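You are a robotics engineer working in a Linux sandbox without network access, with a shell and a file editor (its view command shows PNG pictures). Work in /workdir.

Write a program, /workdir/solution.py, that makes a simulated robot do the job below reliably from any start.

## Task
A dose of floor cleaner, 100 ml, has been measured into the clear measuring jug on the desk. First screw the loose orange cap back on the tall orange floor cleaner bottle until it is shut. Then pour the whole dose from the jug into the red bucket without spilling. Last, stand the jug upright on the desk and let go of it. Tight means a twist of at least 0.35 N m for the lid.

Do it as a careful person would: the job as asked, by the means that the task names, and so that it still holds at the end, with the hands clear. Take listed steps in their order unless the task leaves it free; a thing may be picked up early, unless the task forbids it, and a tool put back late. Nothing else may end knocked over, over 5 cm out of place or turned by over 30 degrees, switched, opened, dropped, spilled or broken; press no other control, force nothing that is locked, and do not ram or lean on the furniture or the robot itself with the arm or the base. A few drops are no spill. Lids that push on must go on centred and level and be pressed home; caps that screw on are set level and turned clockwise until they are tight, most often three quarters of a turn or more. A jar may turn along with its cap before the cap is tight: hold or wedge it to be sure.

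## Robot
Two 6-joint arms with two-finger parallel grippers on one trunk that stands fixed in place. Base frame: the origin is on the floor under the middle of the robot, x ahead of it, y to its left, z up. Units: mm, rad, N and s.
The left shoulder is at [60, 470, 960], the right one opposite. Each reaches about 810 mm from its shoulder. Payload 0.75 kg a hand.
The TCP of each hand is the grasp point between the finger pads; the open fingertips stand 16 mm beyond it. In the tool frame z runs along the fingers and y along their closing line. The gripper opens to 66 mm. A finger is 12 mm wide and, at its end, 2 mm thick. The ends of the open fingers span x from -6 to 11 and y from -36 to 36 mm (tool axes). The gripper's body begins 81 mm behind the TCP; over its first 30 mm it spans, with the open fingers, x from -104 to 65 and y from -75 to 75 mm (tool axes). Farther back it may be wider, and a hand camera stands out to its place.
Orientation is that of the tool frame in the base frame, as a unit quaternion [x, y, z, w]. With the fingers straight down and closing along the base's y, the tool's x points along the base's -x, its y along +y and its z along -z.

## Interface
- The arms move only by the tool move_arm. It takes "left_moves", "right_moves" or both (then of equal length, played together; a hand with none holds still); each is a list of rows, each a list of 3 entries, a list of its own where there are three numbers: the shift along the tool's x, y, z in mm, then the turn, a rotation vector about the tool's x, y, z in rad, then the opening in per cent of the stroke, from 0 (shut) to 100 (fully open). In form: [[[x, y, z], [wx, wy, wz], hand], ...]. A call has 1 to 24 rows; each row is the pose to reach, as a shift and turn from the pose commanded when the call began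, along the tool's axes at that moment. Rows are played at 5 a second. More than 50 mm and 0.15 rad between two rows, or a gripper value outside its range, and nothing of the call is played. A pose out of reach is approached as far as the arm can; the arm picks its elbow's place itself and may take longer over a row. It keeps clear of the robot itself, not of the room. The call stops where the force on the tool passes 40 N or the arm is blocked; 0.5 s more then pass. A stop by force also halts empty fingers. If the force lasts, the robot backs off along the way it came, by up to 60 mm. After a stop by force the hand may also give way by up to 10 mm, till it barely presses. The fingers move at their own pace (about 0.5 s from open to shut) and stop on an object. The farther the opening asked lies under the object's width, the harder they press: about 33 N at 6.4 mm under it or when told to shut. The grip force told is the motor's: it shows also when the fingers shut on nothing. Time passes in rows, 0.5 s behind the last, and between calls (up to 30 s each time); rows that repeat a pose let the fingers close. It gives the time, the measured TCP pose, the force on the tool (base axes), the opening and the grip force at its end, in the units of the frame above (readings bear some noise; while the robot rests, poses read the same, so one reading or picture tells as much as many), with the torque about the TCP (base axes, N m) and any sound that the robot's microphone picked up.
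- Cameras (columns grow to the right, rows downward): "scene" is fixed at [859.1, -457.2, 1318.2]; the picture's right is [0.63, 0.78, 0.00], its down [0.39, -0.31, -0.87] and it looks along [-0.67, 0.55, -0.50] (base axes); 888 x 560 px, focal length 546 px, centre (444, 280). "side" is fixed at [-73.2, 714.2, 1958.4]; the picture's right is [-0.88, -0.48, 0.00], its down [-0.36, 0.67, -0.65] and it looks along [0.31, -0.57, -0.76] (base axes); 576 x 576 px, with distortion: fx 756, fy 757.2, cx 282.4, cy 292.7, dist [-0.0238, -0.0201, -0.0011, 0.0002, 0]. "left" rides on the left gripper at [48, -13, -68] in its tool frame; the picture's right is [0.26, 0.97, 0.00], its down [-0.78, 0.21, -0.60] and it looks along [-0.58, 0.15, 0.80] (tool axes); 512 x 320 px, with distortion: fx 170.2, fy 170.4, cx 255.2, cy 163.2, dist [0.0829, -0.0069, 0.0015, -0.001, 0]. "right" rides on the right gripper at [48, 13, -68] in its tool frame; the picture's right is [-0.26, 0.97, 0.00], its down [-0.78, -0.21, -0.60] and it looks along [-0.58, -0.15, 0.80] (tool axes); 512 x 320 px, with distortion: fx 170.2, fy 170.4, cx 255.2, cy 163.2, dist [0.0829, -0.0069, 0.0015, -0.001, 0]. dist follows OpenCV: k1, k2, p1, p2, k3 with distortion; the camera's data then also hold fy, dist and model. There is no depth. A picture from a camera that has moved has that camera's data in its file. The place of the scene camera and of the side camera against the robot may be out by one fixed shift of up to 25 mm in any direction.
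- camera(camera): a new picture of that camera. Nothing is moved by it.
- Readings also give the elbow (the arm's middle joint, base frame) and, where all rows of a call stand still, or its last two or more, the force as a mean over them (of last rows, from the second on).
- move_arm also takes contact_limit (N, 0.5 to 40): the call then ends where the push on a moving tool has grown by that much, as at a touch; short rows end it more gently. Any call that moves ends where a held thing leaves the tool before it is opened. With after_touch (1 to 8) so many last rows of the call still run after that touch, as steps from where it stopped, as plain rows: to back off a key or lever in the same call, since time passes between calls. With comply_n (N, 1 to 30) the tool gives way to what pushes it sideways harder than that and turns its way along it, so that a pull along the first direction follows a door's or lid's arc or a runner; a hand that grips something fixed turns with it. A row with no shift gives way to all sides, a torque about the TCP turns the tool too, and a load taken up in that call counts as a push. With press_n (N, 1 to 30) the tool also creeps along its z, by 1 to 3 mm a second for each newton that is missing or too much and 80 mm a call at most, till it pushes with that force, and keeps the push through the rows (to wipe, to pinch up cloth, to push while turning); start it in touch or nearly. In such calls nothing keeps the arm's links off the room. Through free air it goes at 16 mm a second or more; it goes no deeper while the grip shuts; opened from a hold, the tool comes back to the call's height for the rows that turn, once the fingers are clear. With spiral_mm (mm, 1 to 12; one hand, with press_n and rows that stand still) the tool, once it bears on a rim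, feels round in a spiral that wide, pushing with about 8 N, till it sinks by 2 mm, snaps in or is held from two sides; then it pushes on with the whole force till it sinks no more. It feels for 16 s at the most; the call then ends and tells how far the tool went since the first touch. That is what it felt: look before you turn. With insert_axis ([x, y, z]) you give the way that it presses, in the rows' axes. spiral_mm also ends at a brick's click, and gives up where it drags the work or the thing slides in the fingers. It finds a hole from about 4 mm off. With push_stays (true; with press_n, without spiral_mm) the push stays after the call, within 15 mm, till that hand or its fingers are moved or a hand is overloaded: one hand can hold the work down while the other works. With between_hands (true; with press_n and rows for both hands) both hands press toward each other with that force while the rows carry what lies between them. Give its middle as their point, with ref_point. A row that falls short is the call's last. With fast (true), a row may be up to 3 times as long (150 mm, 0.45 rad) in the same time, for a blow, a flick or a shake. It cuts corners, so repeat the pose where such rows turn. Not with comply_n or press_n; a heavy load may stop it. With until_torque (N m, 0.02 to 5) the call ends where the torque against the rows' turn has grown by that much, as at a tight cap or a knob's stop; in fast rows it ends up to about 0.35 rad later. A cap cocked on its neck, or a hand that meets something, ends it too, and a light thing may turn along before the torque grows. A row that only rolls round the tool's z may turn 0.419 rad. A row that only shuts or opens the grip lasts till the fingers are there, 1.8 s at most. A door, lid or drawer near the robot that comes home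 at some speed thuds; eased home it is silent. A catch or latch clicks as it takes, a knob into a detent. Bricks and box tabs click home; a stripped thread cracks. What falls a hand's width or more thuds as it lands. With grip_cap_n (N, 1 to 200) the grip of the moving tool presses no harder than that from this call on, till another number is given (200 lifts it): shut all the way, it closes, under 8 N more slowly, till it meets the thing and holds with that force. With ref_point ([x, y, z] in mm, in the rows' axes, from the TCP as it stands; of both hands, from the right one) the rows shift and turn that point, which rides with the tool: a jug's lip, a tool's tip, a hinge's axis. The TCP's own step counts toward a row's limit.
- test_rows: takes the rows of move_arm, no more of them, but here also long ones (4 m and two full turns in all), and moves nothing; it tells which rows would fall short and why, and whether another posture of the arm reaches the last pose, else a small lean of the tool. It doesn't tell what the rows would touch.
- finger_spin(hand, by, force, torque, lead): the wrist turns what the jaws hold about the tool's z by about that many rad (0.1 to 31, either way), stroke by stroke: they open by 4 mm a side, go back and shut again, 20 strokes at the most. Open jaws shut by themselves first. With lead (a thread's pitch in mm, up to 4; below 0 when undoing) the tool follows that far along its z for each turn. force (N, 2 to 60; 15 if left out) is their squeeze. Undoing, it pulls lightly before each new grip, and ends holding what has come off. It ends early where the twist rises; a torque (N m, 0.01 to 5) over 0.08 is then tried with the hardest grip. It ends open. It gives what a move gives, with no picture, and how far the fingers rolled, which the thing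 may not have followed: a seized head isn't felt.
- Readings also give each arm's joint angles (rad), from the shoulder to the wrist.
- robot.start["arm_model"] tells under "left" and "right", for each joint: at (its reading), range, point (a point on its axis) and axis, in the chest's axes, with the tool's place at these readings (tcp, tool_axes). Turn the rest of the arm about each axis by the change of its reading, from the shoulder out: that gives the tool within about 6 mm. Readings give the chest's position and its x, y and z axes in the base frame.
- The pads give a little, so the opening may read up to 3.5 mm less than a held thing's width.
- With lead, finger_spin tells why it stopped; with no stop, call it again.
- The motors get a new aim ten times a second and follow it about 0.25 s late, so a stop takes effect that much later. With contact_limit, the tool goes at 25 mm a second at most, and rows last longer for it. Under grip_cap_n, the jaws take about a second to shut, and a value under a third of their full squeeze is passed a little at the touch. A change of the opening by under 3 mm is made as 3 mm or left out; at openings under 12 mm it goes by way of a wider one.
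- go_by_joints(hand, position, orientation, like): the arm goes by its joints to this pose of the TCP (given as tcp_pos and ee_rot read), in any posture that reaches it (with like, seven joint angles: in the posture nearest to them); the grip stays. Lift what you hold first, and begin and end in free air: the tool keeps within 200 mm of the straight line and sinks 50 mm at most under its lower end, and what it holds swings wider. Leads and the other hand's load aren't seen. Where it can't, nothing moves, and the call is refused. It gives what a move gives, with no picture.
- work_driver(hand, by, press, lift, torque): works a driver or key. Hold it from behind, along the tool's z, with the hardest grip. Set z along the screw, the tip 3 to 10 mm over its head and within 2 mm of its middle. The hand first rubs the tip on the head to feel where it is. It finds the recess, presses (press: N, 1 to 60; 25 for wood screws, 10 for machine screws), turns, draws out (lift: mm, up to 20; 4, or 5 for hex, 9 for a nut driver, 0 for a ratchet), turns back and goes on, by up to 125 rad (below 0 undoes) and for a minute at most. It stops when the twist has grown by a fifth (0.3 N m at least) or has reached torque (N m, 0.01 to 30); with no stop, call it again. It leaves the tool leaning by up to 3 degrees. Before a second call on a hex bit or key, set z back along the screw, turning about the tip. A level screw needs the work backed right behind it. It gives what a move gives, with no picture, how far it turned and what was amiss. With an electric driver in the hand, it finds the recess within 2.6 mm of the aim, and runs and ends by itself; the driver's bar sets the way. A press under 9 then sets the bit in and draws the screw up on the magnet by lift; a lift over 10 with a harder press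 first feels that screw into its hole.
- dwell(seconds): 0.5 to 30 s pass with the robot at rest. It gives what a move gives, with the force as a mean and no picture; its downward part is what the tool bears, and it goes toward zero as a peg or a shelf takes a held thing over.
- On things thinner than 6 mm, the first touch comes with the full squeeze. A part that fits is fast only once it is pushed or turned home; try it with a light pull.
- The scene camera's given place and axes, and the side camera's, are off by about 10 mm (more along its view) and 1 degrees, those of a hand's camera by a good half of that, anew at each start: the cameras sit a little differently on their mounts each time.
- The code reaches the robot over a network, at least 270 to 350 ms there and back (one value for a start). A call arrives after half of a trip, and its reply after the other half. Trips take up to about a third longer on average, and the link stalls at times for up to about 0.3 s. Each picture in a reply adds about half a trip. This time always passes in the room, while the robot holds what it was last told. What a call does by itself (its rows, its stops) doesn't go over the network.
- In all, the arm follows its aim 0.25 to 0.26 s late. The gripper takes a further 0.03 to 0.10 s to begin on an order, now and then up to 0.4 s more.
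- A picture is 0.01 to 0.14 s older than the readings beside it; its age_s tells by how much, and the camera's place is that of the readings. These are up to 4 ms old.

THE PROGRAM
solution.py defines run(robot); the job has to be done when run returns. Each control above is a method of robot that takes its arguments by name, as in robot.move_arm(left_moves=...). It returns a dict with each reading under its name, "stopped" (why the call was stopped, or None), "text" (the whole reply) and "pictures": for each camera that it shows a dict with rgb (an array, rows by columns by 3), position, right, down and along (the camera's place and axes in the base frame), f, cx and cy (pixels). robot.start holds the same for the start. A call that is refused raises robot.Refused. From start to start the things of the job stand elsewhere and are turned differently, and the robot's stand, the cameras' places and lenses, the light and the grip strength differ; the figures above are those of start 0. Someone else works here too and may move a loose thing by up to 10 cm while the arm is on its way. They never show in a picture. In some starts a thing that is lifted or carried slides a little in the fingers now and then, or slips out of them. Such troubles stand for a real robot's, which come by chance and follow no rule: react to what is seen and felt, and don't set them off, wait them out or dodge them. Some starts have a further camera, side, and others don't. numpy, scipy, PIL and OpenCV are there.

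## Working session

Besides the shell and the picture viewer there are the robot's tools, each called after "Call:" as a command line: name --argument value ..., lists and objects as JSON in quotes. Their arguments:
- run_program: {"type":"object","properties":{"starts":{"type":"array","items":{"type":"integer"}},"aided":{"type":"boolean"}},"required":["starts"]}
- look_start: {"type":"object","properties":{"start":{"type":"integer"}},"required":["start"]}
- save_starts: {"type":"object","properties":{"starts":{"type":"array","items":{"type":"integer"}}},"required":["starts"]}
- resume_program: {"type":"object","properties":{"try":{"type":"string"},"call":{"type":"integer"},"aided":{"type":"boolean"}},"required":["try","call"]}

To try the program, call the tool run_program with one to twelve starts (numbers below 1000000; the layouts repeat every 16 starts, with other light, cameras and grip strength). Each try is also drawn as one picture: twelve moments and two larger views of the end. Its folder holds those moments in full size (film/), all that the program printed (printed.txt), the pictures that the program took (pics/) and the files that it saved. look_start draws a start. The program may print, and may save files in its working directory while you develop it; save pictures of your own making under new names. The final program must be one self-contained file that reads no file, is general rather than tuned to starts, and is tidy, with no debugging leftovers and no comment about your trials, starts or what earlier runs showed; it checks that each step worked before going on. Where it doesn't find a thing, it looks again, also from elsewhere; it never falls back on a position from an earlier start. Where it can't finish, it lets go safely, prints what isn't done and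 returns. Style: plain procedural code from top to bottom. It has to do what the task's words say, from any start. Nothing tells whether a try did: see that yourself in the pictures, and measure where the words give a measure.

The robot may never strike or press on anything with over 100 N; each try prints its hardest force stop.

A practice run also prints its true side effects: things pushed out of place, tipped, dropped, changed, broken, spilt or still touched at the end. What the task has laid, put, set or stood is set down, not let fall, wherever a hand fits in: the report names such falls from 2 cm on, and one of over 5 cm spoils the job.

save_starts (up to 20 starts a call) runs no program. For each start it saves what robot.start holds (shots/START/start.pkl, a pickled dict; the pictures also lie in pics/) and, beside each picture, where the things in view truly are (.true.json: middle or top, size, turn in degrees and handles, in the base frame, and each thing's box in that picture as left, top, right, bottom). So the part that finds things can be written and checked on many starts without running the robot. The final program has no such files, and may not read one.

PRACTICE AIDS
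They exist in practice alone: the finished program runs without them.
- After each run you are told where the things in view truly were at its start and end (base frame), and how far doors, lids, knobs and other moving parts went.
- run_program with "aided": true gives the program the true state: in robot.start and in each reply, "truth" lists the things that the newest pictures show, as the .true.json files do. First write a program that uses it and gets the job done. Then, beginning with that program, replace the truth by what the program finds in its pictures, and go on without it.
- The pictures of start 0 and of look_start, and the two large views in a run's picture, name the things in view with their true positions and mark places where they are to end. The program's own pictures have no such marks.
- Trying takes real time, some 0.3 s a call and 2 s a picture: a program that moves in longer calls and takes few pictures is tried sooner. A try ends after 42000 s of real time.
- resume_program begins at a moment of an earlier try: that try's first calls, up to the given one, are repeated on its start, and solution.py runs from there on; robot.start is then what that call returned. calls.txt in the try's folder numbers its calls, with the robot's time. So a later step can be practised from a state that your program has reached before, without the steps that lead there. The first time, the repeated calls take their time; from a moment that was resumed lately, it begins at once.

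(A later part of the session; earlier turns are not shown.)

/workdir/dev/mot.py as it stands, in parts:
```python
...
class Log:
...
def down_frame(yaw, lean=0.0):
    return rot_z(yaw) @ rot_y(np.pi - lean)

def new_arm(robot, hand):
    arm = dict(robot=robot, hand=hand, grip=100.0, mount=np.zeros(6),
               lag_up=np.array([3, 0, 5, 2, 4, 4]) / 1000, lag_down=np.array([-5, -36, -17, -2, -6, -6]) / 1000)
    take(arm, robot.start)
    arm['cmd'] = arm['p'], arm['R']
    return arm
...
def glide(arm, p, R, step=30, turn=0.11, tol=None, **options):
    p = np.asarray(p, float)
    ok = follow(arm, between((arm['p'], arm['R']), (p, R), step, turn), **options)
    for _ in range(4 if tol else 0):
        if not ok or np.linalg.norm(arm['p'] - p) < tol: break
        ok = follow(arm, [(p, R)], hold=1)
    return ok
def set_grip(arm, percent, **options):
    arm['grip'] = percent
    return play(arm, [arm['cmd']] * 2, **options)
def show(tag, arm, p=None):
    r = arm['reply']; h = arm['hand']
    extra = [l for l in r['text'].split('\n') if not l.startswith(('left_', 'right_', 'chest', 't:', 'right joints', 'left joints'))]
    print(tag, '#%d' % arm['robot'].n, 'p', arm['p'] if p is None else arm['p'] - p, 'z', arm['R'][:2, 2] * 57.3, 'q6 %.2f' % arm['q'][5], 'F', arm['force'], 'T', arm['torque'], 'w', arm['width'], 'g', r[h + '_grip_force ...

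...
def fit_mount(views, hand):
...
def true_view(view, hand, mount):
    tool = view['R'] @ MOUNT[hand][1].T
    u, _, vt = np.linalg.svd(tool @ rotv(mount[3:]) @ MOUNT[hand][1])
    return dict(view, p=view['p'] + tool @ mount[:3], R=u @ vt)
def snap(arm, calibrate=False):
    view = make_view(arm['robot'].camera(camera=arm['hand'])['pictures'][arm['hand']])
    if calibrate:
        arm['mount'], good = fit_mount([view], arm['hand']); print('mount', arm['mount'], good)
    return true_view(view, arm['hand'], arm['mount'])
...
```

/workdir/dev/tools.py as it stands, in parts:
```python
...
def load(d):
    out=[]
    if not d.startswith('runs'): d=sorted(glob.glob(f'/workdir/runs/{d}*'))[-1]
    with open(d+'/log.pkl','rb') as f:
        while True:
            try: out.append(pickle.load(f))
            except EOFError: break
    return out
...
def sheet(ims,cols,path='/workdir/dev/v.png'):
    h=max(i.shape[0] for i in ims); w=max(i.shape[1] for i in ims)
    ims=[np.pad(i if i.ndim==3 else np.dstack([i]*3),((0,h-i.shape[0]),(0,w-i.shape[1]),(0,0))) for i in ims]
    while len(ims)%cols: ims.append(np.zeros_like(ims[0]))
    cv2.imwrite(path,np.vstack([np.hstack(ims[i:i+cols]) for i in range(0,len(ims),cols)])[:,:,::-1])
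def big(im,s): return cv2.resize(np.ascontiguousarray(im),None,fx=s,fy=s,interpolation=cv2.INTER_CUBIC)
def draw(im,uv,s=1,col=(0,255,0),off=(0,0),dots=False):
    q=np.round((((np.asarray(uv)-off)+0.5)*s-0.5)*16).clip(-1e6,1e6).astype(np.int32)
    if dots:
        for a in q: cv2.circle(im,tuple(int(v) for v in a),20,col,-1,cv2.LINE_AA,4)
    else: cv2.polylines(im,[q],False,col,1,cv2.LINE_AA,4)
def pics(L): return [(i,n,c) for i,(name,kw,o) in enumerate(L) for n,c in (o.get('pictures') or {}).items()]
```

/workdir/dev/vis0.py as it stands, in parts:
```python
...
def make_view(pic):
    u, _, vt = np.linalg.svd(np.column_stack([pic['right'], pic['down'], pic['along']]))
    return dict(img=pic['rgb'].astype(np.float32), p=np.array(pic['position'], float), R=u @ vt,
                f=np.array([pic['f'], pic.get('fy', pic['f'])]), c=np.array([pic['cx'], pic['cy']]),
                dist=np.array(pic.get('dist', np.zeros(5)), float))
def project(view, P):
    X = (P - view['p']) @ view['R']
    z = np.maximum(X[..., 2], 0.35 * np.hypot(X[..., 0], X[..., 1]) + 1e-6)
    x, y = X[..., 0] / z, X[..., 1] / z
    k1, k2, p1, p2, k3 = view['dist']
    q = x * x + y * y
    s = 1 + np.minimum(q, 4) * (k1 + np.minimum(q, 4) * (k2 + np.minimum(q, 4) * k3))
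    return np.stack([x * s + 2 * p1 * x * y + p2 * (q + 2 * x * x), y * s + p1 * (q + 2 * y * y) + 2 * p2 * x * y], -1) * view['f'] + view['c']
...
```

View /workdir/dev/v.png

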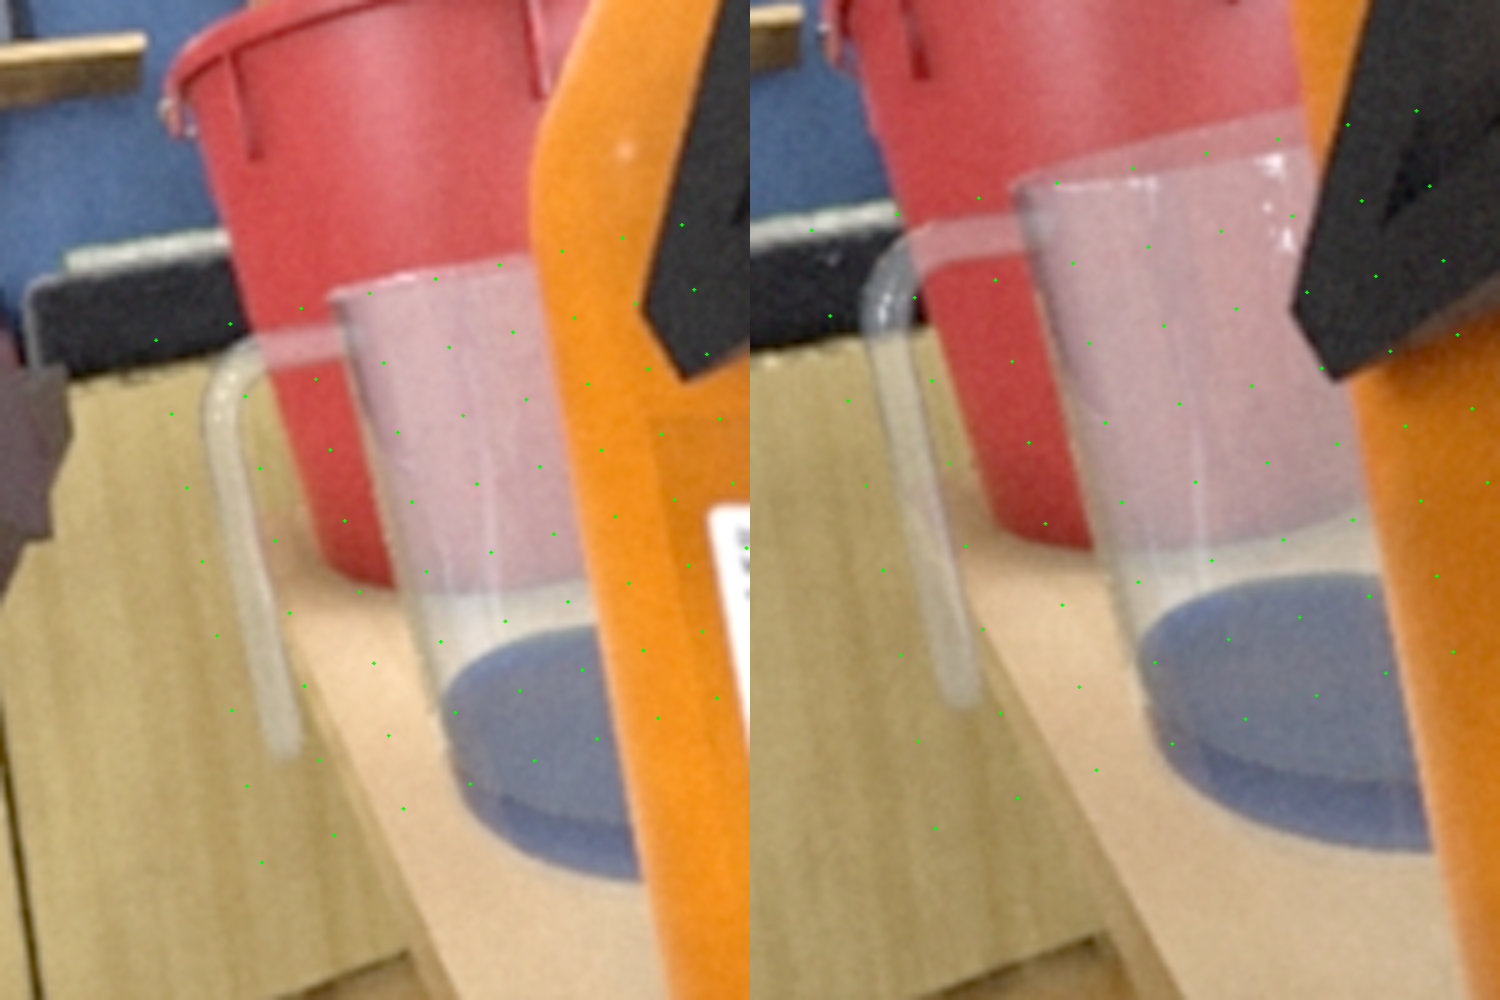

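```bash
cd /workdir; cat > dev/e8.py <<'E'
def jugtruth(robot, tag, cam='scene'):
    r = robot.camera(camera=cam)
    for t in r.get('truth', []) if isinstance(r.get('truth'), list) else r.get('truth', {}).get('things', []):
        if 'jug' in t['name']: print(tag, {k: v for k, v in t.items() if k not in ('name', 'box', 'size')})
def run(robot):
    robot = Log(robot)
    A = new_arm(robot, 'right'); B = new_arm(robot, 'left')
    glide(A, [300, -400, 1150], down_frame(0.0))
    R = down_frame(0, 0.3)
    p = np.array([283., 39, 850])
    glide(B, [265, 40, 1080], R); snap(B, True)
    set_grip(B, 70)
    glide(B, p - R[:, 2] * 70, R, tol=1); snap(B)
    glide(B, p, R, tol=1); show('dn', B); snap(B); jugtruth(robot, 'dn', 'left')
    set_grip(B, 0); show('shut', B); jugtruth(robot, 'shut', 'left')
    glide(B, p + [0, 0, 40], R); show('lift', B); jugtruth(robot, 'lift', 'left')
    glide(B, [280, 40, 1180], R); show('lift', B); jugtruth(robot, 'up', 'left'); robot.camera(camera='side')
    yaw = 2.6
    lip = np.array([414, 252, 1170.])
    off = R.T @ np.array([431 - 283, 0, 875 - 850.])
    R1 = down_frame(1.3, 0.3)
    glide(B, lip - R1 @ off, R1); 
    R1 = down_frame(yaw, 0.3)
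    glide(B, lip - R1 @ off, R1); show('over', B); jugtruth(robot, 'over', 'left'); robot.camera(camera='scene')
    for a, z in ((0.5, 1150), (1.0, 1110), (1.3, 1080), (1.5, 1060), (1.7, 1050), (1.9, 1050)):
        R1 = down_frame(yaw, 0.3 - a)
        glide(B, np.r_[lip[:2], z] - R1 @ off, R1, turn=0.06); show('tilt %.0f' % (a * 57.3), B); jugtruth(robot, 'tilt', 'left')
    robot.camera(camera='side'); robot.camera(camera='scene')
    for a, z in ((1.3, 1080), (0.5, 1150), (0, 1170)):
        R1 = down_frame(yaw, 0.3 - a)
        glide(B, np.r_[lip[:2], z] - R1 @ off, R1)
    jugtruth(robot, 'back', 'left')
    R1 = down_frame(1.3, 0.3)
    glide(B, lip - R1 @ off, R1); 
    glide(B, [280, 40, 1180], R)
    glide(B, p + [0, 0, 20], R)
    glide(B, p, R, step=5); show('set', B); jugtruth(robot, 'set', 'left')
    set_grip(B, 70); glide(B, p - R[:, 2] * 150, R)
E
cat dev/vis0.py dev/mot.py dev/e8.py > solution.py
```

```text
(no output)
```

Call:
run_program --starts '[1]' --aided true

```text
start 1: the program ran to its end; ended at 185 s after 105 calls; force stops 2, the hardest at 48 N; side effects: jug tipped; spilled 100 ml or g; bucket was pushed out of place; green file was pushed out of place; something was spilt; picture: runs/010_start1/film.png
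truly, at the start (base frame, mm): cleaner bottle middle [357.0, -79.0, 854.0], turned 162.0 degrees; measuring jug middle [345.0, 40.0, 802.0], turned 180.0 degrees; bucket middle [414.0, 252.0, 862.0], turned -179.0 degrees; office desk top [400.0, 80.0, 730.0], turned -90.0 degrees; bucket handle middle [411.0, 376.0, 968.0], turned to 93.0 degrees (shut 93.0, open -93.0); keyboard print key middle [431.0, -474.0, 746.0], slid to -0.0 (shut 0.0, open 2.0); keyboard mail key middle [428.0, -526.0, 746.0], slid to -0.0 (shut 0.0, open 2.0); keyboard save key middle [435.0, -422.0, 746.0], slid to -0.0 (shut 0.0, open 2.0); keyboard m key middle [457.0, -477.0, 746.0], slid to -0.0 (shut 0.0, open 2.0); keyboard n key middle [458.0, -458.0, 746.0], slid to -0.0 (shut 0.0, open 2.0); keyboard back key middle [455.0, -506.0, 746.0], slid to -0.0 (shut 0.0, open 2.0); keyboard b key middle [460.0, -439.0, 746.0], slid to -0.0 (shut 0.0, open 2.0); keyboard enter key middle [453.0, -534.0, 746.0], slid to -0.0 (shut 0.0, open 2.0); keyboard v key middle [461.0, -420.0, 746.0], slid to -0.0 (shut 0.0, open 2.0); keyboard space key middle [438.0, -370.0, 746.0], slid to -0.0 (shut 0.0, open 2.0); keyboard c key middle [462.0, -401.0, 746.0], slid to -0.0 (shut 0.0, open 2.0)
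truly, at the end (base frame, mm): cleaner bottle middle [357.0, -79.0, 854.0], turned 162.0 degrees; measuring jug middle [421.0, 1098.0, 979.0], turned -159.0 degrees; bucket middle [418.0, 312.0, 862.0], turned -179.0 degrees; office desk top [400.0, 80.0, 730.0], turned -90.0 degrees; document wallet middle [270.0, 1026.0, 941.0], turned -79.0 degrees; camera case lid middle [279.0, 1109.0, 913.0], turned to -0.0 degrees (shut 0.0, open 50.0); camera case middle [279.0, 1110.0, 835.0], turned 0.0 degrees; keyboard save key middle [435.0, -422.0, 746.0], slid to -0.0 (shut 0.0, open 2.0); keyboard space key middle [438.0, -370.0, 746.0], slid to -0.0 (shut 0.0, open 2.0); keyboard print key middle [431.0, -474.0, 746.0], slid to -0.0 (shut 0.0, open 2.0); keyboard c key middle [462.0, -401.0, 746.0], slid to -0.0 (shut 0.0, open 2.0); keyboard v key middle [461.0, -420.0, 746.0], slid to -0.0 (shut 0.0, open 2.0); keyboard x key middle [464.0, -382.0, 746.0], slid to -0.0 (shut 0.0, open 2.0); keyboard b key middle [460.0, -439.0, 746.0], slid to -0.0 (shut 0.0, open 2.0); keyboard z key middle [465.0, -363.0, 746.0], slid to -0.0 (shut 0.0, open 2.0); keyboard n key middle [458.0, -458.0, 746.0], slid to -0.0 (shut 0.0, open 2.0)
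truly, parts that move: bucket handle turns from 93 (shut) to -93 (open) degrees: 93 at the start, 93 to 93 on the way, 93 at the end; keyboard print key slides from 0 (shut) to 2 (open) mm: -0 at the start, -0 to -0 on the way, -0 at the end; keyboard mail key slides from 0 (shut) to 2 (open) mm: -0 at the start, -0 to -0 on the way, -0 at the end; keyboard save key slides from 0 (shut) to 2 (open) mm: -0 at the start, -0 to -0 on the way, -0 at the end; keyboard m key slides from 0 (shut) to 2 (open) mm: -0 at the start, -0 to -0 on the way, -0 at the end; keyboard n key slides from 0 (shut) to 2 (open) mm: -0 at the start, -0 to -0 on the way, -0 at the end; keyboard back key slides from 0 (shut) to 2 (open) mm: -0 at the start, -0 to -0 on the way, -0 at the end; keyboard b key slides from 0 (shut) to 2 (open) mm: -0 at the start, -0 to -0 on the way, -0 at the end
entre': [398.0, 141.0, 1011.0], 'yaw': -81.0, 'tilt': 28, 'foot_top_z': [907.0, 1115.0], 'handles': [[407.0, 63.0, 1030.0]]}
tilt 74 #40 p [ 369.9   87.7 1075.1] z [22.57 31.86] q6 3.00 F [ 4.7 -8.1 -6.3] T [-0.39 -0.07 -0.34] w 15.8 g 33.2  left hand out of reach, approached as far as the arm can: row 4 (row 4: joint 5 at its end (1 is at the shoulder); short by 14.0 mm and 0.07 rad)
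tilt {'centre': [384.0, 139.0, 1028.0], 'yaw': -71.0, 'tilt': 42, 'foot_top_z': [915.0, 1142.0], 'handles': [[405.0, 65.0, 1055.0]]}
tilt 86 #46 p [ 389.9   81.9 1161.7] z [36.15 20.02] q6 0.46 F [-1.9  1.4  0.4] T [0.1  0.42 0.36] w 15.2 g 32.8  left hand out of reach, approached as far as the arm can: row 2 (row 2: the arm is stretched; short by 15.0 mm and 0.07 rad)
tilt {'centre': [447.0, 106.0, 1126.0], 'yaw': 178.0, 'tilt': 34, 'foot_top_z': [1030.0, 1221.0], 'handles': [[366.0, 105.0, 1133.0]]}
tilt 97 #53 p [  99.2   13.3 1301.8] z [44.17 20.9 ] q6 -3.05 F [ -5.1 -26.4   5.6] T [ 0.1  -0.19 -0.31] w 14.6 g 33.1  left hand out of reach, approached as far as the arm can: row 1 (row 1: joint 6 at its end (1 is at the shoulder); short by 8.0 mm and 0.122 rad)
tilt {'centre': [152.0, 55.0, 1317.0], 'yaw': -112.0, 'tilt': 131, 'foot_top_z': [1216.0, 1419.0], 'handles': [[118.0, -18.0, 1321.0]]}
tilt 109 #58 p [  82.9  321.7 1525.7] z [-20.69 -52.67] q6 -2.68 F [-4.2  1.  -2.8] T [-0.32  0.05  0.15] w 14.1 g 32.6  left hand out of reach, approached as far as the arm can: row 1 (row 1: the arm is stretched; short by 46.0 mm and 0.087 rad)
tilt {'centre': [48.0, 284.0, 1490.0], 'yaw': 15.0, 'tilt': 106, 'foot_top_z': [1369.0, 1612.0], 'handles': [[95.0, 303.0, 1553.0]]}
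back {'centre': [538.0, 671.0, 1595.0], 'yaw': 0.0, 'tilt': 131, 'foot_top_z': [1481.0, 1708.0], 'handles': [[585.0, 671.0, 1529.0]]}
set #101 p [ 391.6 1064.5  979.1] z [-6.81 38.78] q6 -1.09 F [-14.  -19.5  -6.3] T [-0.46 -0.14  0.04] w 15.8 g 33.6 stopped in row 11 (left hand): the arm was blocked (hand on something outside); the commanded pose is now the measured one left hand out of reach, approached as far as the arm can: row 10 (row 10: joint 2 at its end (1 is at the shoulder); short by 14.0 mm and 0.052 rad) | stops so far: 2, the hardest at 43 N | stopped in row 11 (left hand): the arm was blocked (hand on something outside); the commanded pose is now the measured one
set {'centre': [434.0, 1119.0, 986.0], 'yaw': -156.0, 'tilt': 91, 'foot_top_z': [908.0, 1064.0], 'handles': [[365.0, 1080.0, 1002.0]]}
```

```bash
cd /workdir; cut -c1-260 runs/010_start1/printed.txt | head -24
```

```text
mount [-9.74  3.26  1.45 -0.01 -0.01 -0.01] 0.8083333333333333
dn #14 p [282.4  39.  850.4] z [16.88 -0.05] q6 1.39 F [-1.   3.1  3.9] T [-0.25  0.05 -0.05] w 46.0 g 0.1  
dn {'centre': [345.0, 40.0, 802.0], 'yaw': 180.0, 'tilt': 0, 'foot_top_z': [730.0, 875.0], 'handles': [[265.0, 40.0, 810.0]]}
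shut #17 p [282.8  39.3 850.1] z [17.1  -0.02] q6 1.39 F [-1.4 -0.6  5.9] T [ 0.18 -0.05  0.12] w 16.5 g 32.9  
shut {'centre': [345.0, 41.0, 803.0], 'yaw': 178.0, 'tilt': 0, 'foot_top_z': [730.0, 875.0], 'handles': [[265.0, 44.0, 810.0]]}
lift #19 p [282.5  41.7 883.4] z [16.88  0.68] q6 1.36 F [  0.3  -0.2 -12.3] T [-0.38 -0.01 -0.11] w 16.3 g 32.7  
lift {'centre': [344.0, 44.0, 836.0], 'yaw': 178.0, 'tilt': 1, 'foot_top_z': [762.0, 909.0], 'handles': [[264.0, 46.0, 843.0]]}
lift #21 p [ 277.2   45.4 1167. ] z [16.34  0.74] q6 1.00 F [-1.9  7.5 -4.7] T [-0.31  0.11 -0.15] w 16.3 g 32.6  
up {'centre': [338.0, 44.0, 1121.0], 'yaw': 177.0, 'tilt': 0, 'foot_top_z': [1048.0, 1194.0], 'handles': [[258.0, 48.0, 1129.0]]}
over #25 p [ 340.7   97.  1128.6] z [10.9  13.16] q6 1.75 F [  7.9 -15.3   6.2] T [0.04 0.15 0.05] w 16.3 g 32.4  left hand out of reach, approached as far as the arm can: row 2 (row 2: joint 5 at its end (1 is at the shoulder); short by 10.0 mm and 0.087 rad)
over {'centre': [382.0, 143.0, 1082.0], 'yaw': -131.0, 'tilt': 0, 'foot_top_z': [1009.0, 1155.0], 'handles': [[329.0, 82.0, 1088.0]]}
tilt 29 #29 p [ 345.5   98.1 1128.8] z [10.85 12.52] q6 1.14 F [-0.2 -0.7 -2.9] T [0.15 0.18 0.14] w 16.3 g 32.9  left hand out of reach, approached as far as the arm can: row 1 (row 1: joint 5 at its end (1 is at the shoulder); short by 4.0 mm and 0.035 rad)
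tilt {'centre': [399.0, 122.0, 1079.0], 'yaw': -164.0, 'tilt': 9, 'foot_top_z': [993.0, 1164.0], 'handles': [[323.0, 99.0, 1090.0]]}
tilt 57 #34 p [ 384.2   89.  1058.5] z [19.2  29.86] q6 2.66 F [-2.   3.8 -0.8] T [-0.25 -0.25 -0.24] w 16.0 g 32.4  
tilt {'centre': [398.0, 141.0, 1011.0], 'yaw': -81.0, 'tilt': 28, 'foot_top_z': [907.0, 1115.0], 'handles': [[407.0, 63.0, 1030.0]]}
tilt 74 #40 p [ 369.9   87.7 1075.1] z [22.57 31.86] q6 3.00 F [ 4.7 -8.1 -6.3] T [-0.39 -0.07 -0.34] w 15.8 g 33.2  left hand out of reach, approached as far as the arm can: row 4 (row 4: joint 5 at its end (1 is at the shoulder); short by 14.0 mm and 0.07 ra
tilt {'centre': [384.0, 139.0, 1028.0], 'yaw': -71.0, 'tilt': 42, 'foot_top_z': [915.0, 1142.0], 'handles': [[405.0, 65.0, 1055.0]]}
tilt 86 #46 p [ 389.9   81.9 1161.7] z [36.15 20.02] q6 0.46 F [-1.9  1.4  0.4] T [0.1  0.42 0.36] w 15.2 g 32.8  left hand out of reach, approached as far as the arm can: row 2 (row 2: the arm is stretched; short by 15.0 mm and 0.07 rad)
tilt {'centre': [447.0, 106.0, 1126.0], 'yaw': 178.0, 'tilt': 34, 'foot_top_z': [1030.0, 1221.0], 'handles': [[366.0, 105.0, 1133.0]]}
tilt 97 #53 p [  99.2   13.3 1301.8] z [44.17 20.9 ] q6 -3.05 F [ -5.1 -26.4   5.6] T [ 0.1  -0.19 -0.31] w 14.6 g 33.1  left hand out of reach, approached as far as the arm can: row 1 (row 1: joint 6 at its end (1 is at the shoulder); short by 8.0 mm and 0.12
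tilt {'centre': [152.0, 55.0, 1317.0], 'yaw': -112.0, 'tilt': 131, 'foot_top_z': [1216.0, 1419.0], 'handles': [[118.0, -18.0, 1321.0]]}
tilt 109 #58 p [  82.9  321.7 1525.7] z [-20.69 -52.67] q6 -2.68 F [-4.2  1.  -2.8] T [-0.32  0.05  0.15] w 14.1 g 32.6  left hand out of reach, approached as far as the arm can: row 1 (row 1: the arm is stretched; short by 46.0 mm and 0.087 rad)
tilt {'centre': [48.0, 284.0, 1490.0], 'yaw': 15.0, 'tilt': 106, 'foot_top_z': [1369.0, 1612.0], 'handles': [[95.0, 303.0, 1553.0]]}
back {'centre': [538.0, 671.0, 1595.0], 'yaw': 0.0, 'tilt': 131, 'foot_top_z': [1481.0, 1708.0], 'handles': [[585.0, 671.0, 1529.0]]}
```

```bash
cd /workdir
cat > /tmp/a.py <<'E'
import sys; sys.path.insert(0,'/workdir/dev')
from tools import *
L=load('010'); P=pics(L)
print([(i,n) for i,n,c in P])
sheet([big(c['rgb'],1.5) for i,n,c in P if n in('left',) and i>0][:6],2)
print(L[25][2]['text'])
E
python3 /tmp/a.py
```

```text
[(0, 'scene'), (0, 'right'), (0, 'left'), (0, 'side'), (3, 'left'), (9, 'left'), (15, 'left'), (16, 'left'), (18, 'left'), (20, 'left'), (22, 'left'), (23, 'side'), (26, 'left'), (27, 'scene'), (30, 'left'), (35, 'left'), (41, 'left'), (47, 'left'), (54, 'left'), (59, 'left'), (60, 'side'), (61, 'scene'), (80, 'left'), (102, 'left')]
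t: 30.0
left_tcp_pos: [340.7, 97.0, 1128.6]
left_ee_rot: [-0.428, 0.891, 0.063, 0.137]
left_force: [7.9, -15.3, 6.2]
left_wrist_torque: [0.04, 0.15, 0.05]
left_gripper_width: 16.3
left_grip_force: 32.4
left_joint angles: [1.045, 0.641, 0.0, 0.389, -0.349, 2.19, 1.745]
left_elbow: [174.0, 274.2, 1164.9]
left hand out of reach, approached as far as the arm can: row 2 (row 2: joint 5 at its end (1 is at the shoulder); short by 10.0 mm and 0.087 rad)
right_tcp_pos: [301.4, -399.2, 1156.0]
right_ee_rot: [-0.003, 1.0, 0.001, 0.012]
right_force: [-2.6, -1.1, -1.9]
right_wrist_torque: [0.01, 0.08, 0.03]
right_gripper_width: 65.9
right_grip_force: 0.0
right_joint angles: [0.288, -0.323, 0.0, 1.581, -0.005, 1.859, 0.281]
right_elbow: [23.0, -480.9, 1263.0]
left joints allow a turn about the tool's z of: [4.712, -1.222]
chest position: [-0.1, 0.1, 959.9]
chest axes: [[1.0, 0.0, 0.0], [0.0, 1.0, 0.0], [0.0, 0.0, 1.0]]
```

View /workdir/dev/v.png

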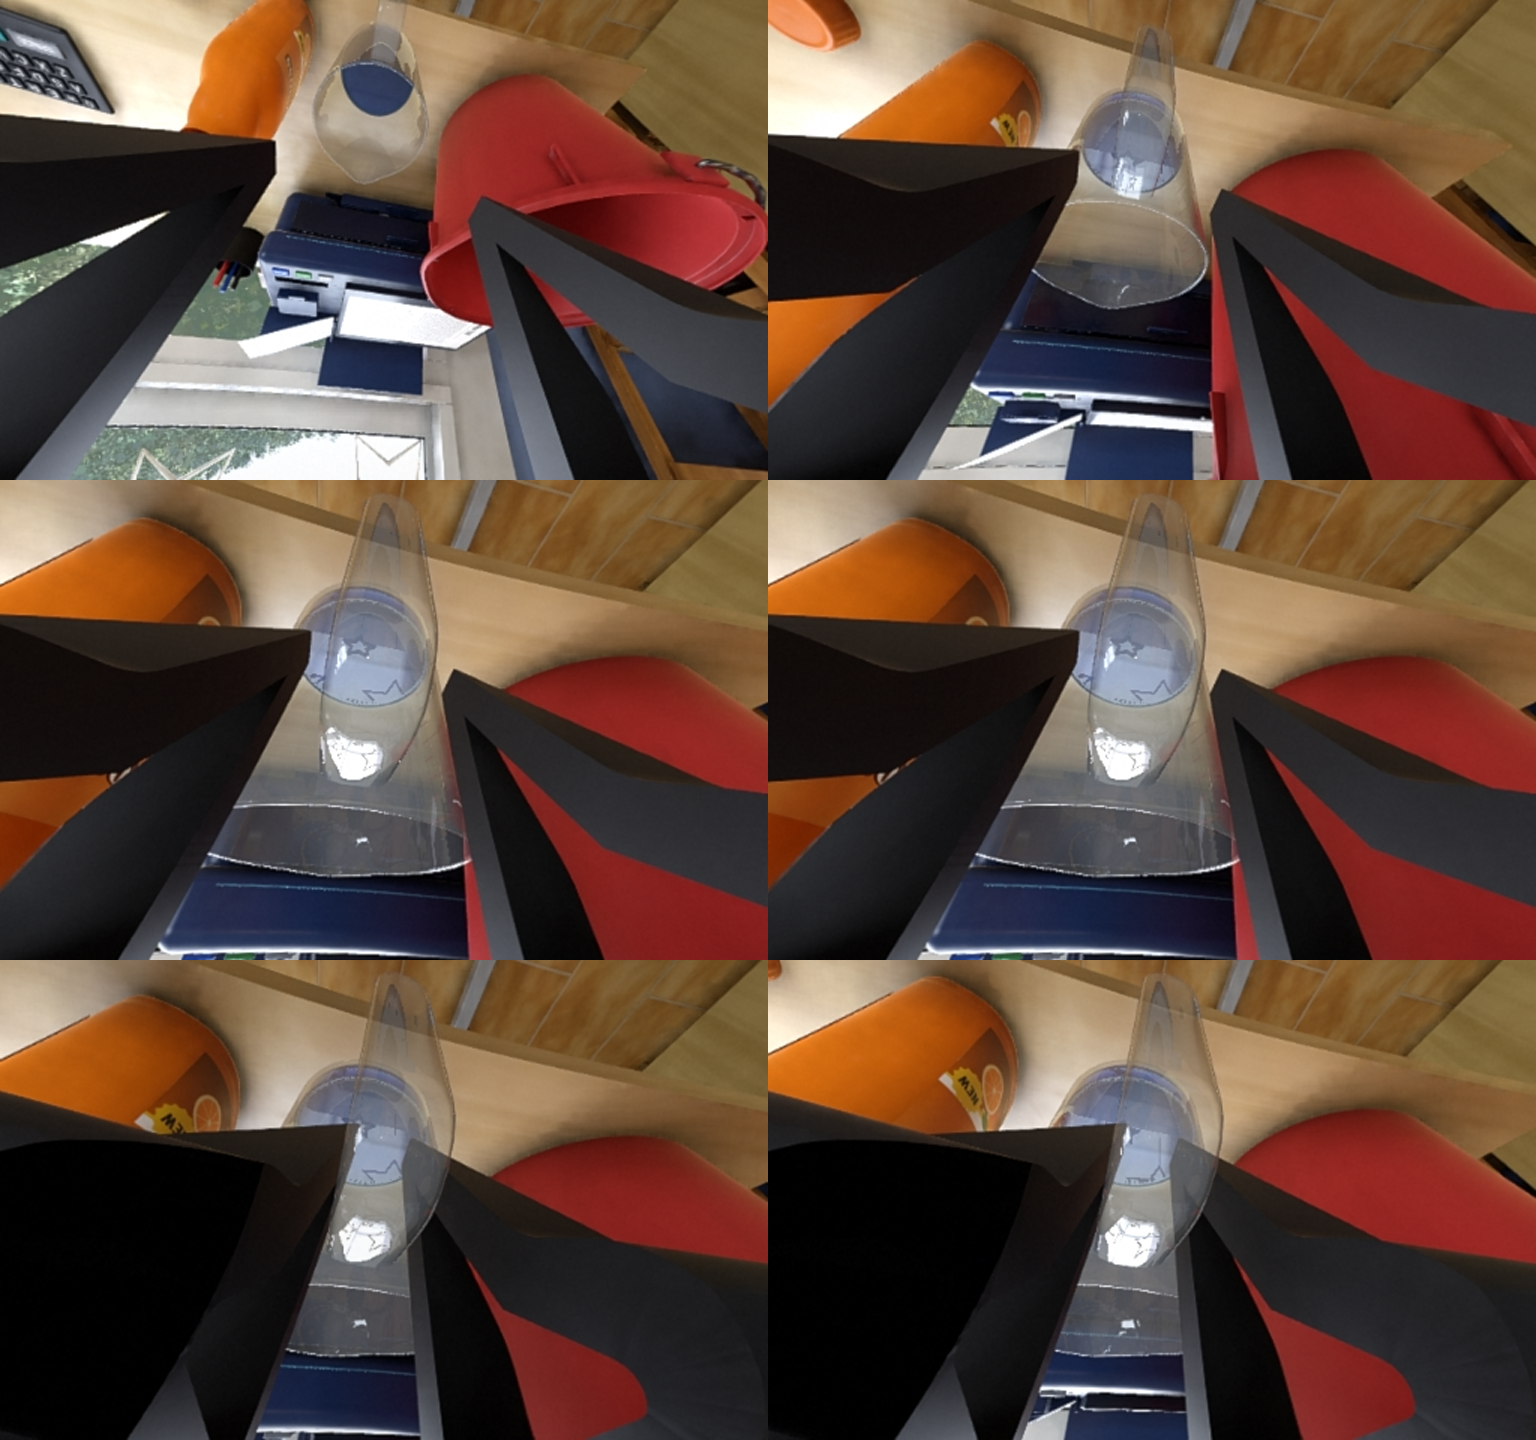

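```bash
cd /workdir; cat > /tmp/a.py <<'E'
import sys; sys.path.insert(0,'/workdir/dev')
from tools import *
exec(open('/workdir/dev/vis0.py').read()); exec(open('/workdir/dev/mot.py').read())
L=load('009'); P={i:(n,c) for i,n,c in pics(L) if n in('left','right') and i>0}
m={'right':fit_mount([make_view(P[2][1])],'right')[0],'left':fit_mount([make_view(P[28][1])],'left')[0]}
ims=[]
for i in (5,15,17,19,21,24,30,32):
    n,c=P[i]; v=true_view(make_view(c),n,m[n])
    uv=project(v,np.array([[357,-79,940.]]))[0]
    x0,y0=int(np.clip(uv[0]-64,0,512-128)),int(np.clip(uv[1]-100,0,320-170))
    ims.append(big(c['rgb'][y0:y0+170,x0:x0+128],3))
sheet(ims,4)
E
python3 /tmp/a.py
```

```text
(no output)
```

View /workdir/dev/v.png

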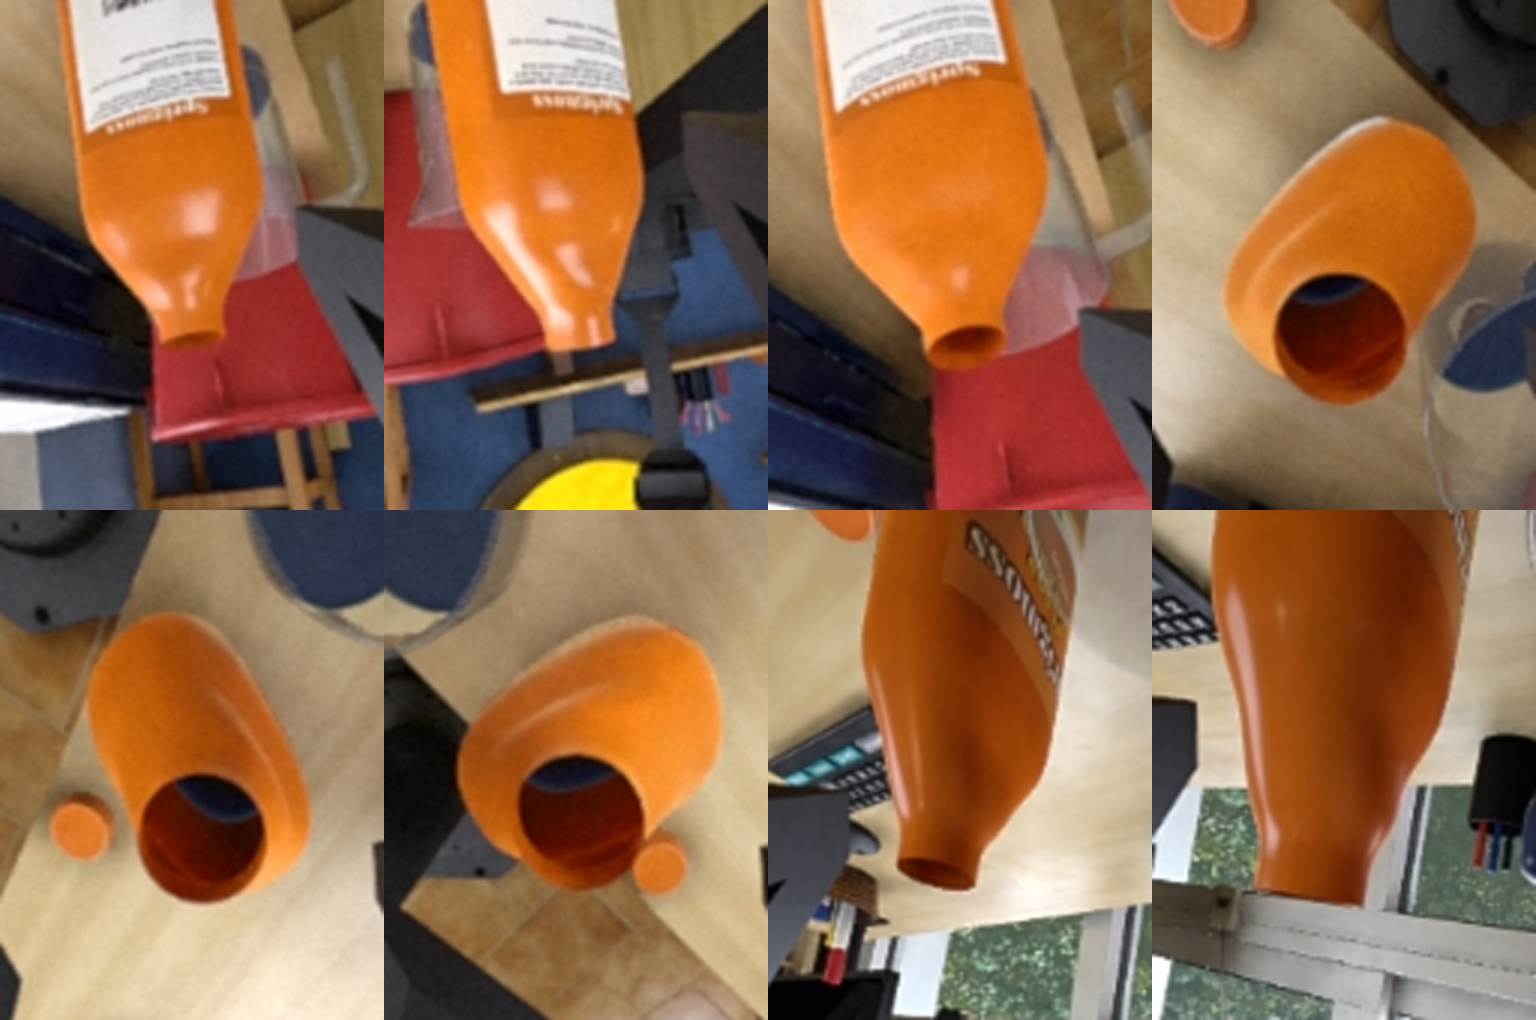

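```bash
cd /workdir; mkdir -p src; cat > src/a_math.py <<'E'
"""Screw the cap on the cleaner bottle, pour the jug into the bucket and stand the jug back on the desk.

Lengths are in mm and angles in rad. A pose is a pair (position, rotation matrix) in the base frame.
"""
import cv2
import numpy as np
from scipy.spatial.transform import Rotation

UP = np.array([0.0, 0.0, 1.0])


# ---------------------------------------------------------------- small geometry

def unit(v):
    return np.asarray(v, float) / np.maximum(np.linalg.norm(v, axis=-1, keepdims=True), 1e-9)


def wrap(angle):
    return (angle + np.pi) % (2 * np.pi) - np.pi


def heading(v):
    return np.arctan2(v[..., 1], v[..., 0])


def toward(angle):
    return np.array([np.cos(angle), np.sin(angle), 0.0])


def at_height(p, z):
    return np.array([p[0], p[1], z], float)


def rot(vector):
    return Rotation.from_rotvec(vector).as_matrix()


def rot_vector(R):
    return Rotation.from_matrix(R).as_rotvec()


def rot_y(angle):
    return rot(np.multiply.outer(angle, [0.0, 1.0, 0.0]))


def rot_z(angle):
    return rot(np.multiply.outer(angle, UP))


def ring(a, z, b=None, power=2.0, n=72):
    """Points of a level circle, or of a rounded oval with half axes a and b."""
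    t = np.arange(n) * 2 * np.pi / n
    r = (np.abs(np.cos(t)) ** power + np.abs(np.sin(t)) ** power) ** (-1 / power)
    return np.column_stack([a * r * np.cos(t), (b or a) * r * np.sin(t), np.full(n, float(z))])


def solve(residual, x, prior, sigma, steps=3):
    """Robust Gauss-Newton fit with a Gaussian prior; residuals are in units of their noise."""
    x, sigma = np.array(x, float), np.asarray(sigma, float)
    for _ in range(steps):
        r = residual(x)
        J = np.column_stack([(residual(x + 1e-3 * d) - r) * 1e3 for d in np.diag(sigma)])
        w = 1 / (1 + (r / 2) ** 2)
        x = x - sigma * np.linalg.solve(J.T @ (J * w[:, None]) + np.eye(len(x)), J.T @ (w * r) + (x - prior) / sigma)
    return x


E
cat > src/b_pic.py <<'E'
# ---------------------------------------------------------------- pictures

def make_view(picture):
    """A picture with its camera model and maps of how orange, red, blue and gripper-grey each pixel is."""
    u, _, vt = np.linalg.svd(np.column_stack([picture['right'], picture['down'], picture['along']]))
    image = picture['rgb'].astype(np.float32)
    r, g, b = cv2.split(cv2.GaussianBlur(image, (0, 0), 0.7) + 6)
    warm, yellow, cold = (r - g) / (r + g), (g - b) / (g + b), (b - r) / (b + r)
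    return dict(image=image, p=np.array(picture['position'], float), R=u @ vt,
                focal=np.array([picture['f'], picture.get('fy', picture['f'])]),
                centre=np.array([picture['cx'], picture['cy']]), dist=np.array(picture.get('dist', np.zeros(5)), float),
                orange=np.clip(np.minimum((warm - 0.12) / 0.15, (yellow - 0.18) / 0.25), 0, 1),
                red=np.clip(np.minimum((warm - 0.2) / 0.2, (0.28 - yellow) / 0.15), 0, 1),
                blue=np.clip((cold + 0.05) / 0.2, 0, 1), cold=100 * cold,
                grey=((np.abs(r - b) < 14 + 0.06 * r) & (r < 150)).astype(np.float32))


def project(view, points):
    X = (points - view['p']) @ view['R']
    depth = np.maximum(X[..., 2], 0.35 * np.hypot(X[..., 0], X[..., 1]) + 1e-6)
    x, y = X[..., 0] / depth, X[..., 1] / depth
    k1, k2, p1, p2, k3 = view['dist']
    q = np.minimum(x * x + y * y, 4)
    s = 1 + q * (k1 + q * (k2 + q * k3))
    return view['centre'] + view['focal'] * np.stack([x * s + 2 * p1 * x * y + p2 * (q + 2 * x * x),
                                                      y * s + 2 * p2 * x * y + p1 * (q + 2 * y * y)], -1)


def sample(image, uv):
    flat = uv.reshape(-1, 2).astype(np.float32)
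    block = np.resize(flat, (len(flat) // 1000 + 1, 1000, 2))
    values = cv2.remap(image, block, None, cv2.INTER_LINEAR, borderMode=cv2.BORDER_REPLICATE)
    return values.reshape((-1,) + image.shape[2:])[:len(flat)].reshape(uv.shape[:-1] + image.shape[2:])


def in_frame(view, uv):
    return np.all((uv > 2) & (uv < np.array(view['image'].shape[1::-1]) - 3), -1)


def normals(uv, ahead):
    along = unit(ahead - uv)
    return np.stack([along[..., 1], -along[..., 0]], -1)


def hull(view, points, n):
    """n evenly spread points on the convex outline of a solid, and their outward normals in the picture."""
    uv = project(view, points)
    k = cv2.convexHull(uv.astype(np.float32), returnPoints=False, clockwise=False)[:, 0]
    k = np.r_[k, k[0]]
    length = np.r_[0, np.cumsum(np.linalg.norm(np.diff(uv[k], axis=0), axis=1) + 1e-9)]
    s = (np.arange(n) + 0.5) / n * length[-1]
    i = np.searchsorted(length, s) - 1
    share = ((s - length[i]) / (length[i + 1] - length[i]))[:, None]
    return points[k[i]] * (1 - share) + points[k[i + 1]] * share, normals(uv[k[i]], uv[k[i + 1]])


def outline(view, parts, n):
    """The outline of several convex parts taken together."""
    hulls = [hull(view, part, n) for part in parts]
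    points, normal = np.vstack([h[0] for h in hulls]), np.vstack([h[1] for h in hulls])
    uv = project(view, points)
    depth = ((uv * normal).sum(1) - uv @ normal.T).reshape(len(uv), len(parts), n).min(2)
    outer = depth.max(1) < 0.3
    return points[outer], normal[outer]


def find_edges(view, uv, normal, span, colour=None):
    """The clearest step along each normal, and its weight. With a colour, only steps out of that colour count."""
    t = np.arange(-span - 1.5, span + 1.51, 0.25)
    line = uv[:, None] + normal[:, None] * t[:, None]
    profile = sample(view['image'], line)
    step = np.linalg.norm(profile[:, 2:-10] - profile[:, 10:-2], axis=2)
    if colour:
        share = sample(view[colour], line)
        step *= np.clip(4 * (share[:, :-12] - share[:, 12:]), 0, 1)
    t = t[6:-6]
    k, top = step.argmax(1), step.max(1)
    w = np.maximum(step - 0.7 * top[:, None], 0) * (np.abs(t - t[k][:, None]) < 2) + 1e-9
    edge = uv + normal * ((w * t).sum(1) / w.sum(1))[:, None]
    return edge, np.clip((top - 6) / 20, 0, 1) * (k > 0) * (k < len(t) - 1)


E
cat > dev/prof.py <<'E'
import sys; sys.path.insert(0,'/workdir/dev')
from tools import *
old={}; exec(open('/workdir/dev/vis0.py').read()+open('/workdir/dev/mot.py').read(),old)
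exec(open('/workdir/src/a_math.py').read()+open('/workdir/src/b_pic.py').read())
L=load('009'); P={i:(n,c) for i,n,c in pics(L) if n in('left','right') and i>0}
m={'right':old['fit_mount']([old['make_view'](P[2][1])],'right')[0],'left':old['fit_mount']([old['make_view'](P[28][1])],'left')[0]}
idx=(5,7,15,17,19,21,24,28,30,32)
V=[old['true_view'](make_view(P[i][1]),P[i][0],m[P[i][0]]) for i in idx]
Z=np.array([-248,-240,-160,-95,-80,-65,-45,-30,-18,0.])
def rings(s):
    a=np.r_[s[0:9],s[8]]; b=np.r_[s[9:17],s[8],s[8]]
    pw=2+(s[17]-2)*np.clip((a-s[8])/(50-s[8]),0,1)
    return np.array([ring(a[i],Z[i],b[i],pw[i]) for i in range(10)])
s=np.r_[46,50,50,50,48,43,31,22,17.5, 28,31,31,31,30,28,24,20, 2.6]; s0=s.copy()
X=np.zeros((len(V),6)); X[:,5]=np.radians(162)
def world(M,x): return M@(rot([x[3],x[4],0])@rot_z(x[5])).T+np.array([357,-79,978])+x[:3]
from scipy.spatial import cKDTree
for it,span in enumerate((10,8,5,3,3,2,2,2,2)):
    obs=[]
    M=rings(s)
    for v,x in zip(V,X):
        W=world(M,x)
        pts,nr=outline(v,[W[i:i+2].reshape(-1,3) for i in range(9)],60)
        # mesh coordinates of each point
        loc=(pts-np.array([357,-79,978])-x[:3])@(rot([x[3],x[4],0])@rot_z(x[5]))
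        fi=np.interp(loc[:,2],Z,np.arange(10)); i0=np.minimum(fi.astype(int),8); fr=(fi-i0)[:,None]
        j=np.array([np.argmin(np.linalg.norm(M[a]*(1-f)+M[a+1]*f-l,axis=1)) for a,f,l in zip(i0,fr,loc)])
        uv=project(v,pts); e,w=find_edges(v,uv,nr,span,'orange'); w=w*in_frame(v,uv)*(sample(v['grey'],e+3*nr)<0.5)
        o=[(i0,fr,j,nr,e,w)]
        if v['p'][2]>1030:
            u=project(v,W[9]); n2=normals(u,np.roll(u,-1,0)); e,w=find_edges(v,u,n2,min(span,4))
            o.append((np.full(72,8),np.ones((72,1)),np.arange(72),n2,e,w))
        obs.append([np.concatenate(c) for c in zip(*o)])
    def res(z):
        M=rings(z[:18]); out=[]
        for v,x,(i0,fr,j,nr,e,w) in zip(V,z[18:].reshape(-1,6),obs):
            out.append(((project(v,world(M[i0,j]*(1-fr)+M[i0+1,j]*fr,x))-e)*nr).sum(1)*w/0.3)
        return np.concatenate(out)
    sg=np.r_[[3 if it>1 else .01]*17,.5 if it>1 else .001]; sg[[1,2,3,10,11,12]]=np.minimum(sg[[1,2,3,10,11,12]],0.1)
    z=solve(res,np.r_[s,X.ravel()],np.r_[s0,np.tile([0,0,0,0,0,np.radians(162)],len(V))],np.r_[sg,np.tile([6,6,4,.05,.05,.1],len(V))])
    s=z[:18]; X=z[18:].reshape(-1,6); r=res(z); print(span,np.median(np.abs(r[r!=0]))*.3)
print(Z,'\n',s[:9],'\n',s[9:]); print(np.c_[idx,X[:,:3],np.degrees(X[:,3:])])
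ims=[]
for k in (0,2,3,4,5,7,8,9):
    v,x=V[k],X[k]; W=world(rings(s),x); pts,nr=outline(v,[W[i:i+2].reshape(-1,3) for i in range(9)],60)
    uv=project(v,np.array([[357,-79,930.]]))[0]
    x0,y0=int(np.clip(uv[0]-64,0,512-128)),int(np.clip(uv[1]-100,0,320-170))
    im=big(P[idx[k]][1]['rgb'][y0:y0+170,x0:x0+128],3); draw(im,project(v,pts),3,off=(x0,y0),dots=True); draw(im,project(v,W[9]),3,(0,255,255),off=(x0,y0)); ims.append(im)
sheet(ims,4)
E
python3 dev/prof.py
```

```text
10 0.6281381687083275
8 0.4997454833618422
5 0.32795935447108887
3 0.25406307732112837
3 0.24418684476266328
2 0.21791803521222036
2 0.21535256074941703
2 0.2144155066026557
2 0.21433786441189265
[-248. -240. -160.  -95.  -80.  -65.  -45.  -30.  -18.    0.] 
 [44.74 50.02 49.9  49.94 47.54 39.05 27.1  18.73 15.7 ] 
 [26.01 30.96 30.93 30.74 30.49 26.53 23.77 20.8   2.6 ]
[[  5.     0.94  -9.79  -2.91   1.07   0.83 160.57]
 [  7.    -1.07  -6.16  -6.15   0.59   1.25 152.41]
 [ 15.     4.89  -4.09  -3.36  -0.61   2.43 158.69]
 [ 17.     0.81  -8.12   0.01   1.66   0.41 157.47]
 [ 19.    -0.63  -1.02  -4.32   0.63  -2.01 156.25]
 [ 21.     0.62   3.62  -4.13  -2.13  -1.32 157.92]
 [ 24.     4.78   2.9   -3.69  -2.35   0.54 157.2 ]
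 [ 28.     2.44  -3.68 -16.85  -2.08  -2.39 156.02]
 [ 30.     8.31 -13.46  -5.57  10.76  11.38 153.92]
 [ 32.     2.22  -7.15  -8.49  -4.03  -1.7  160.37]]
```

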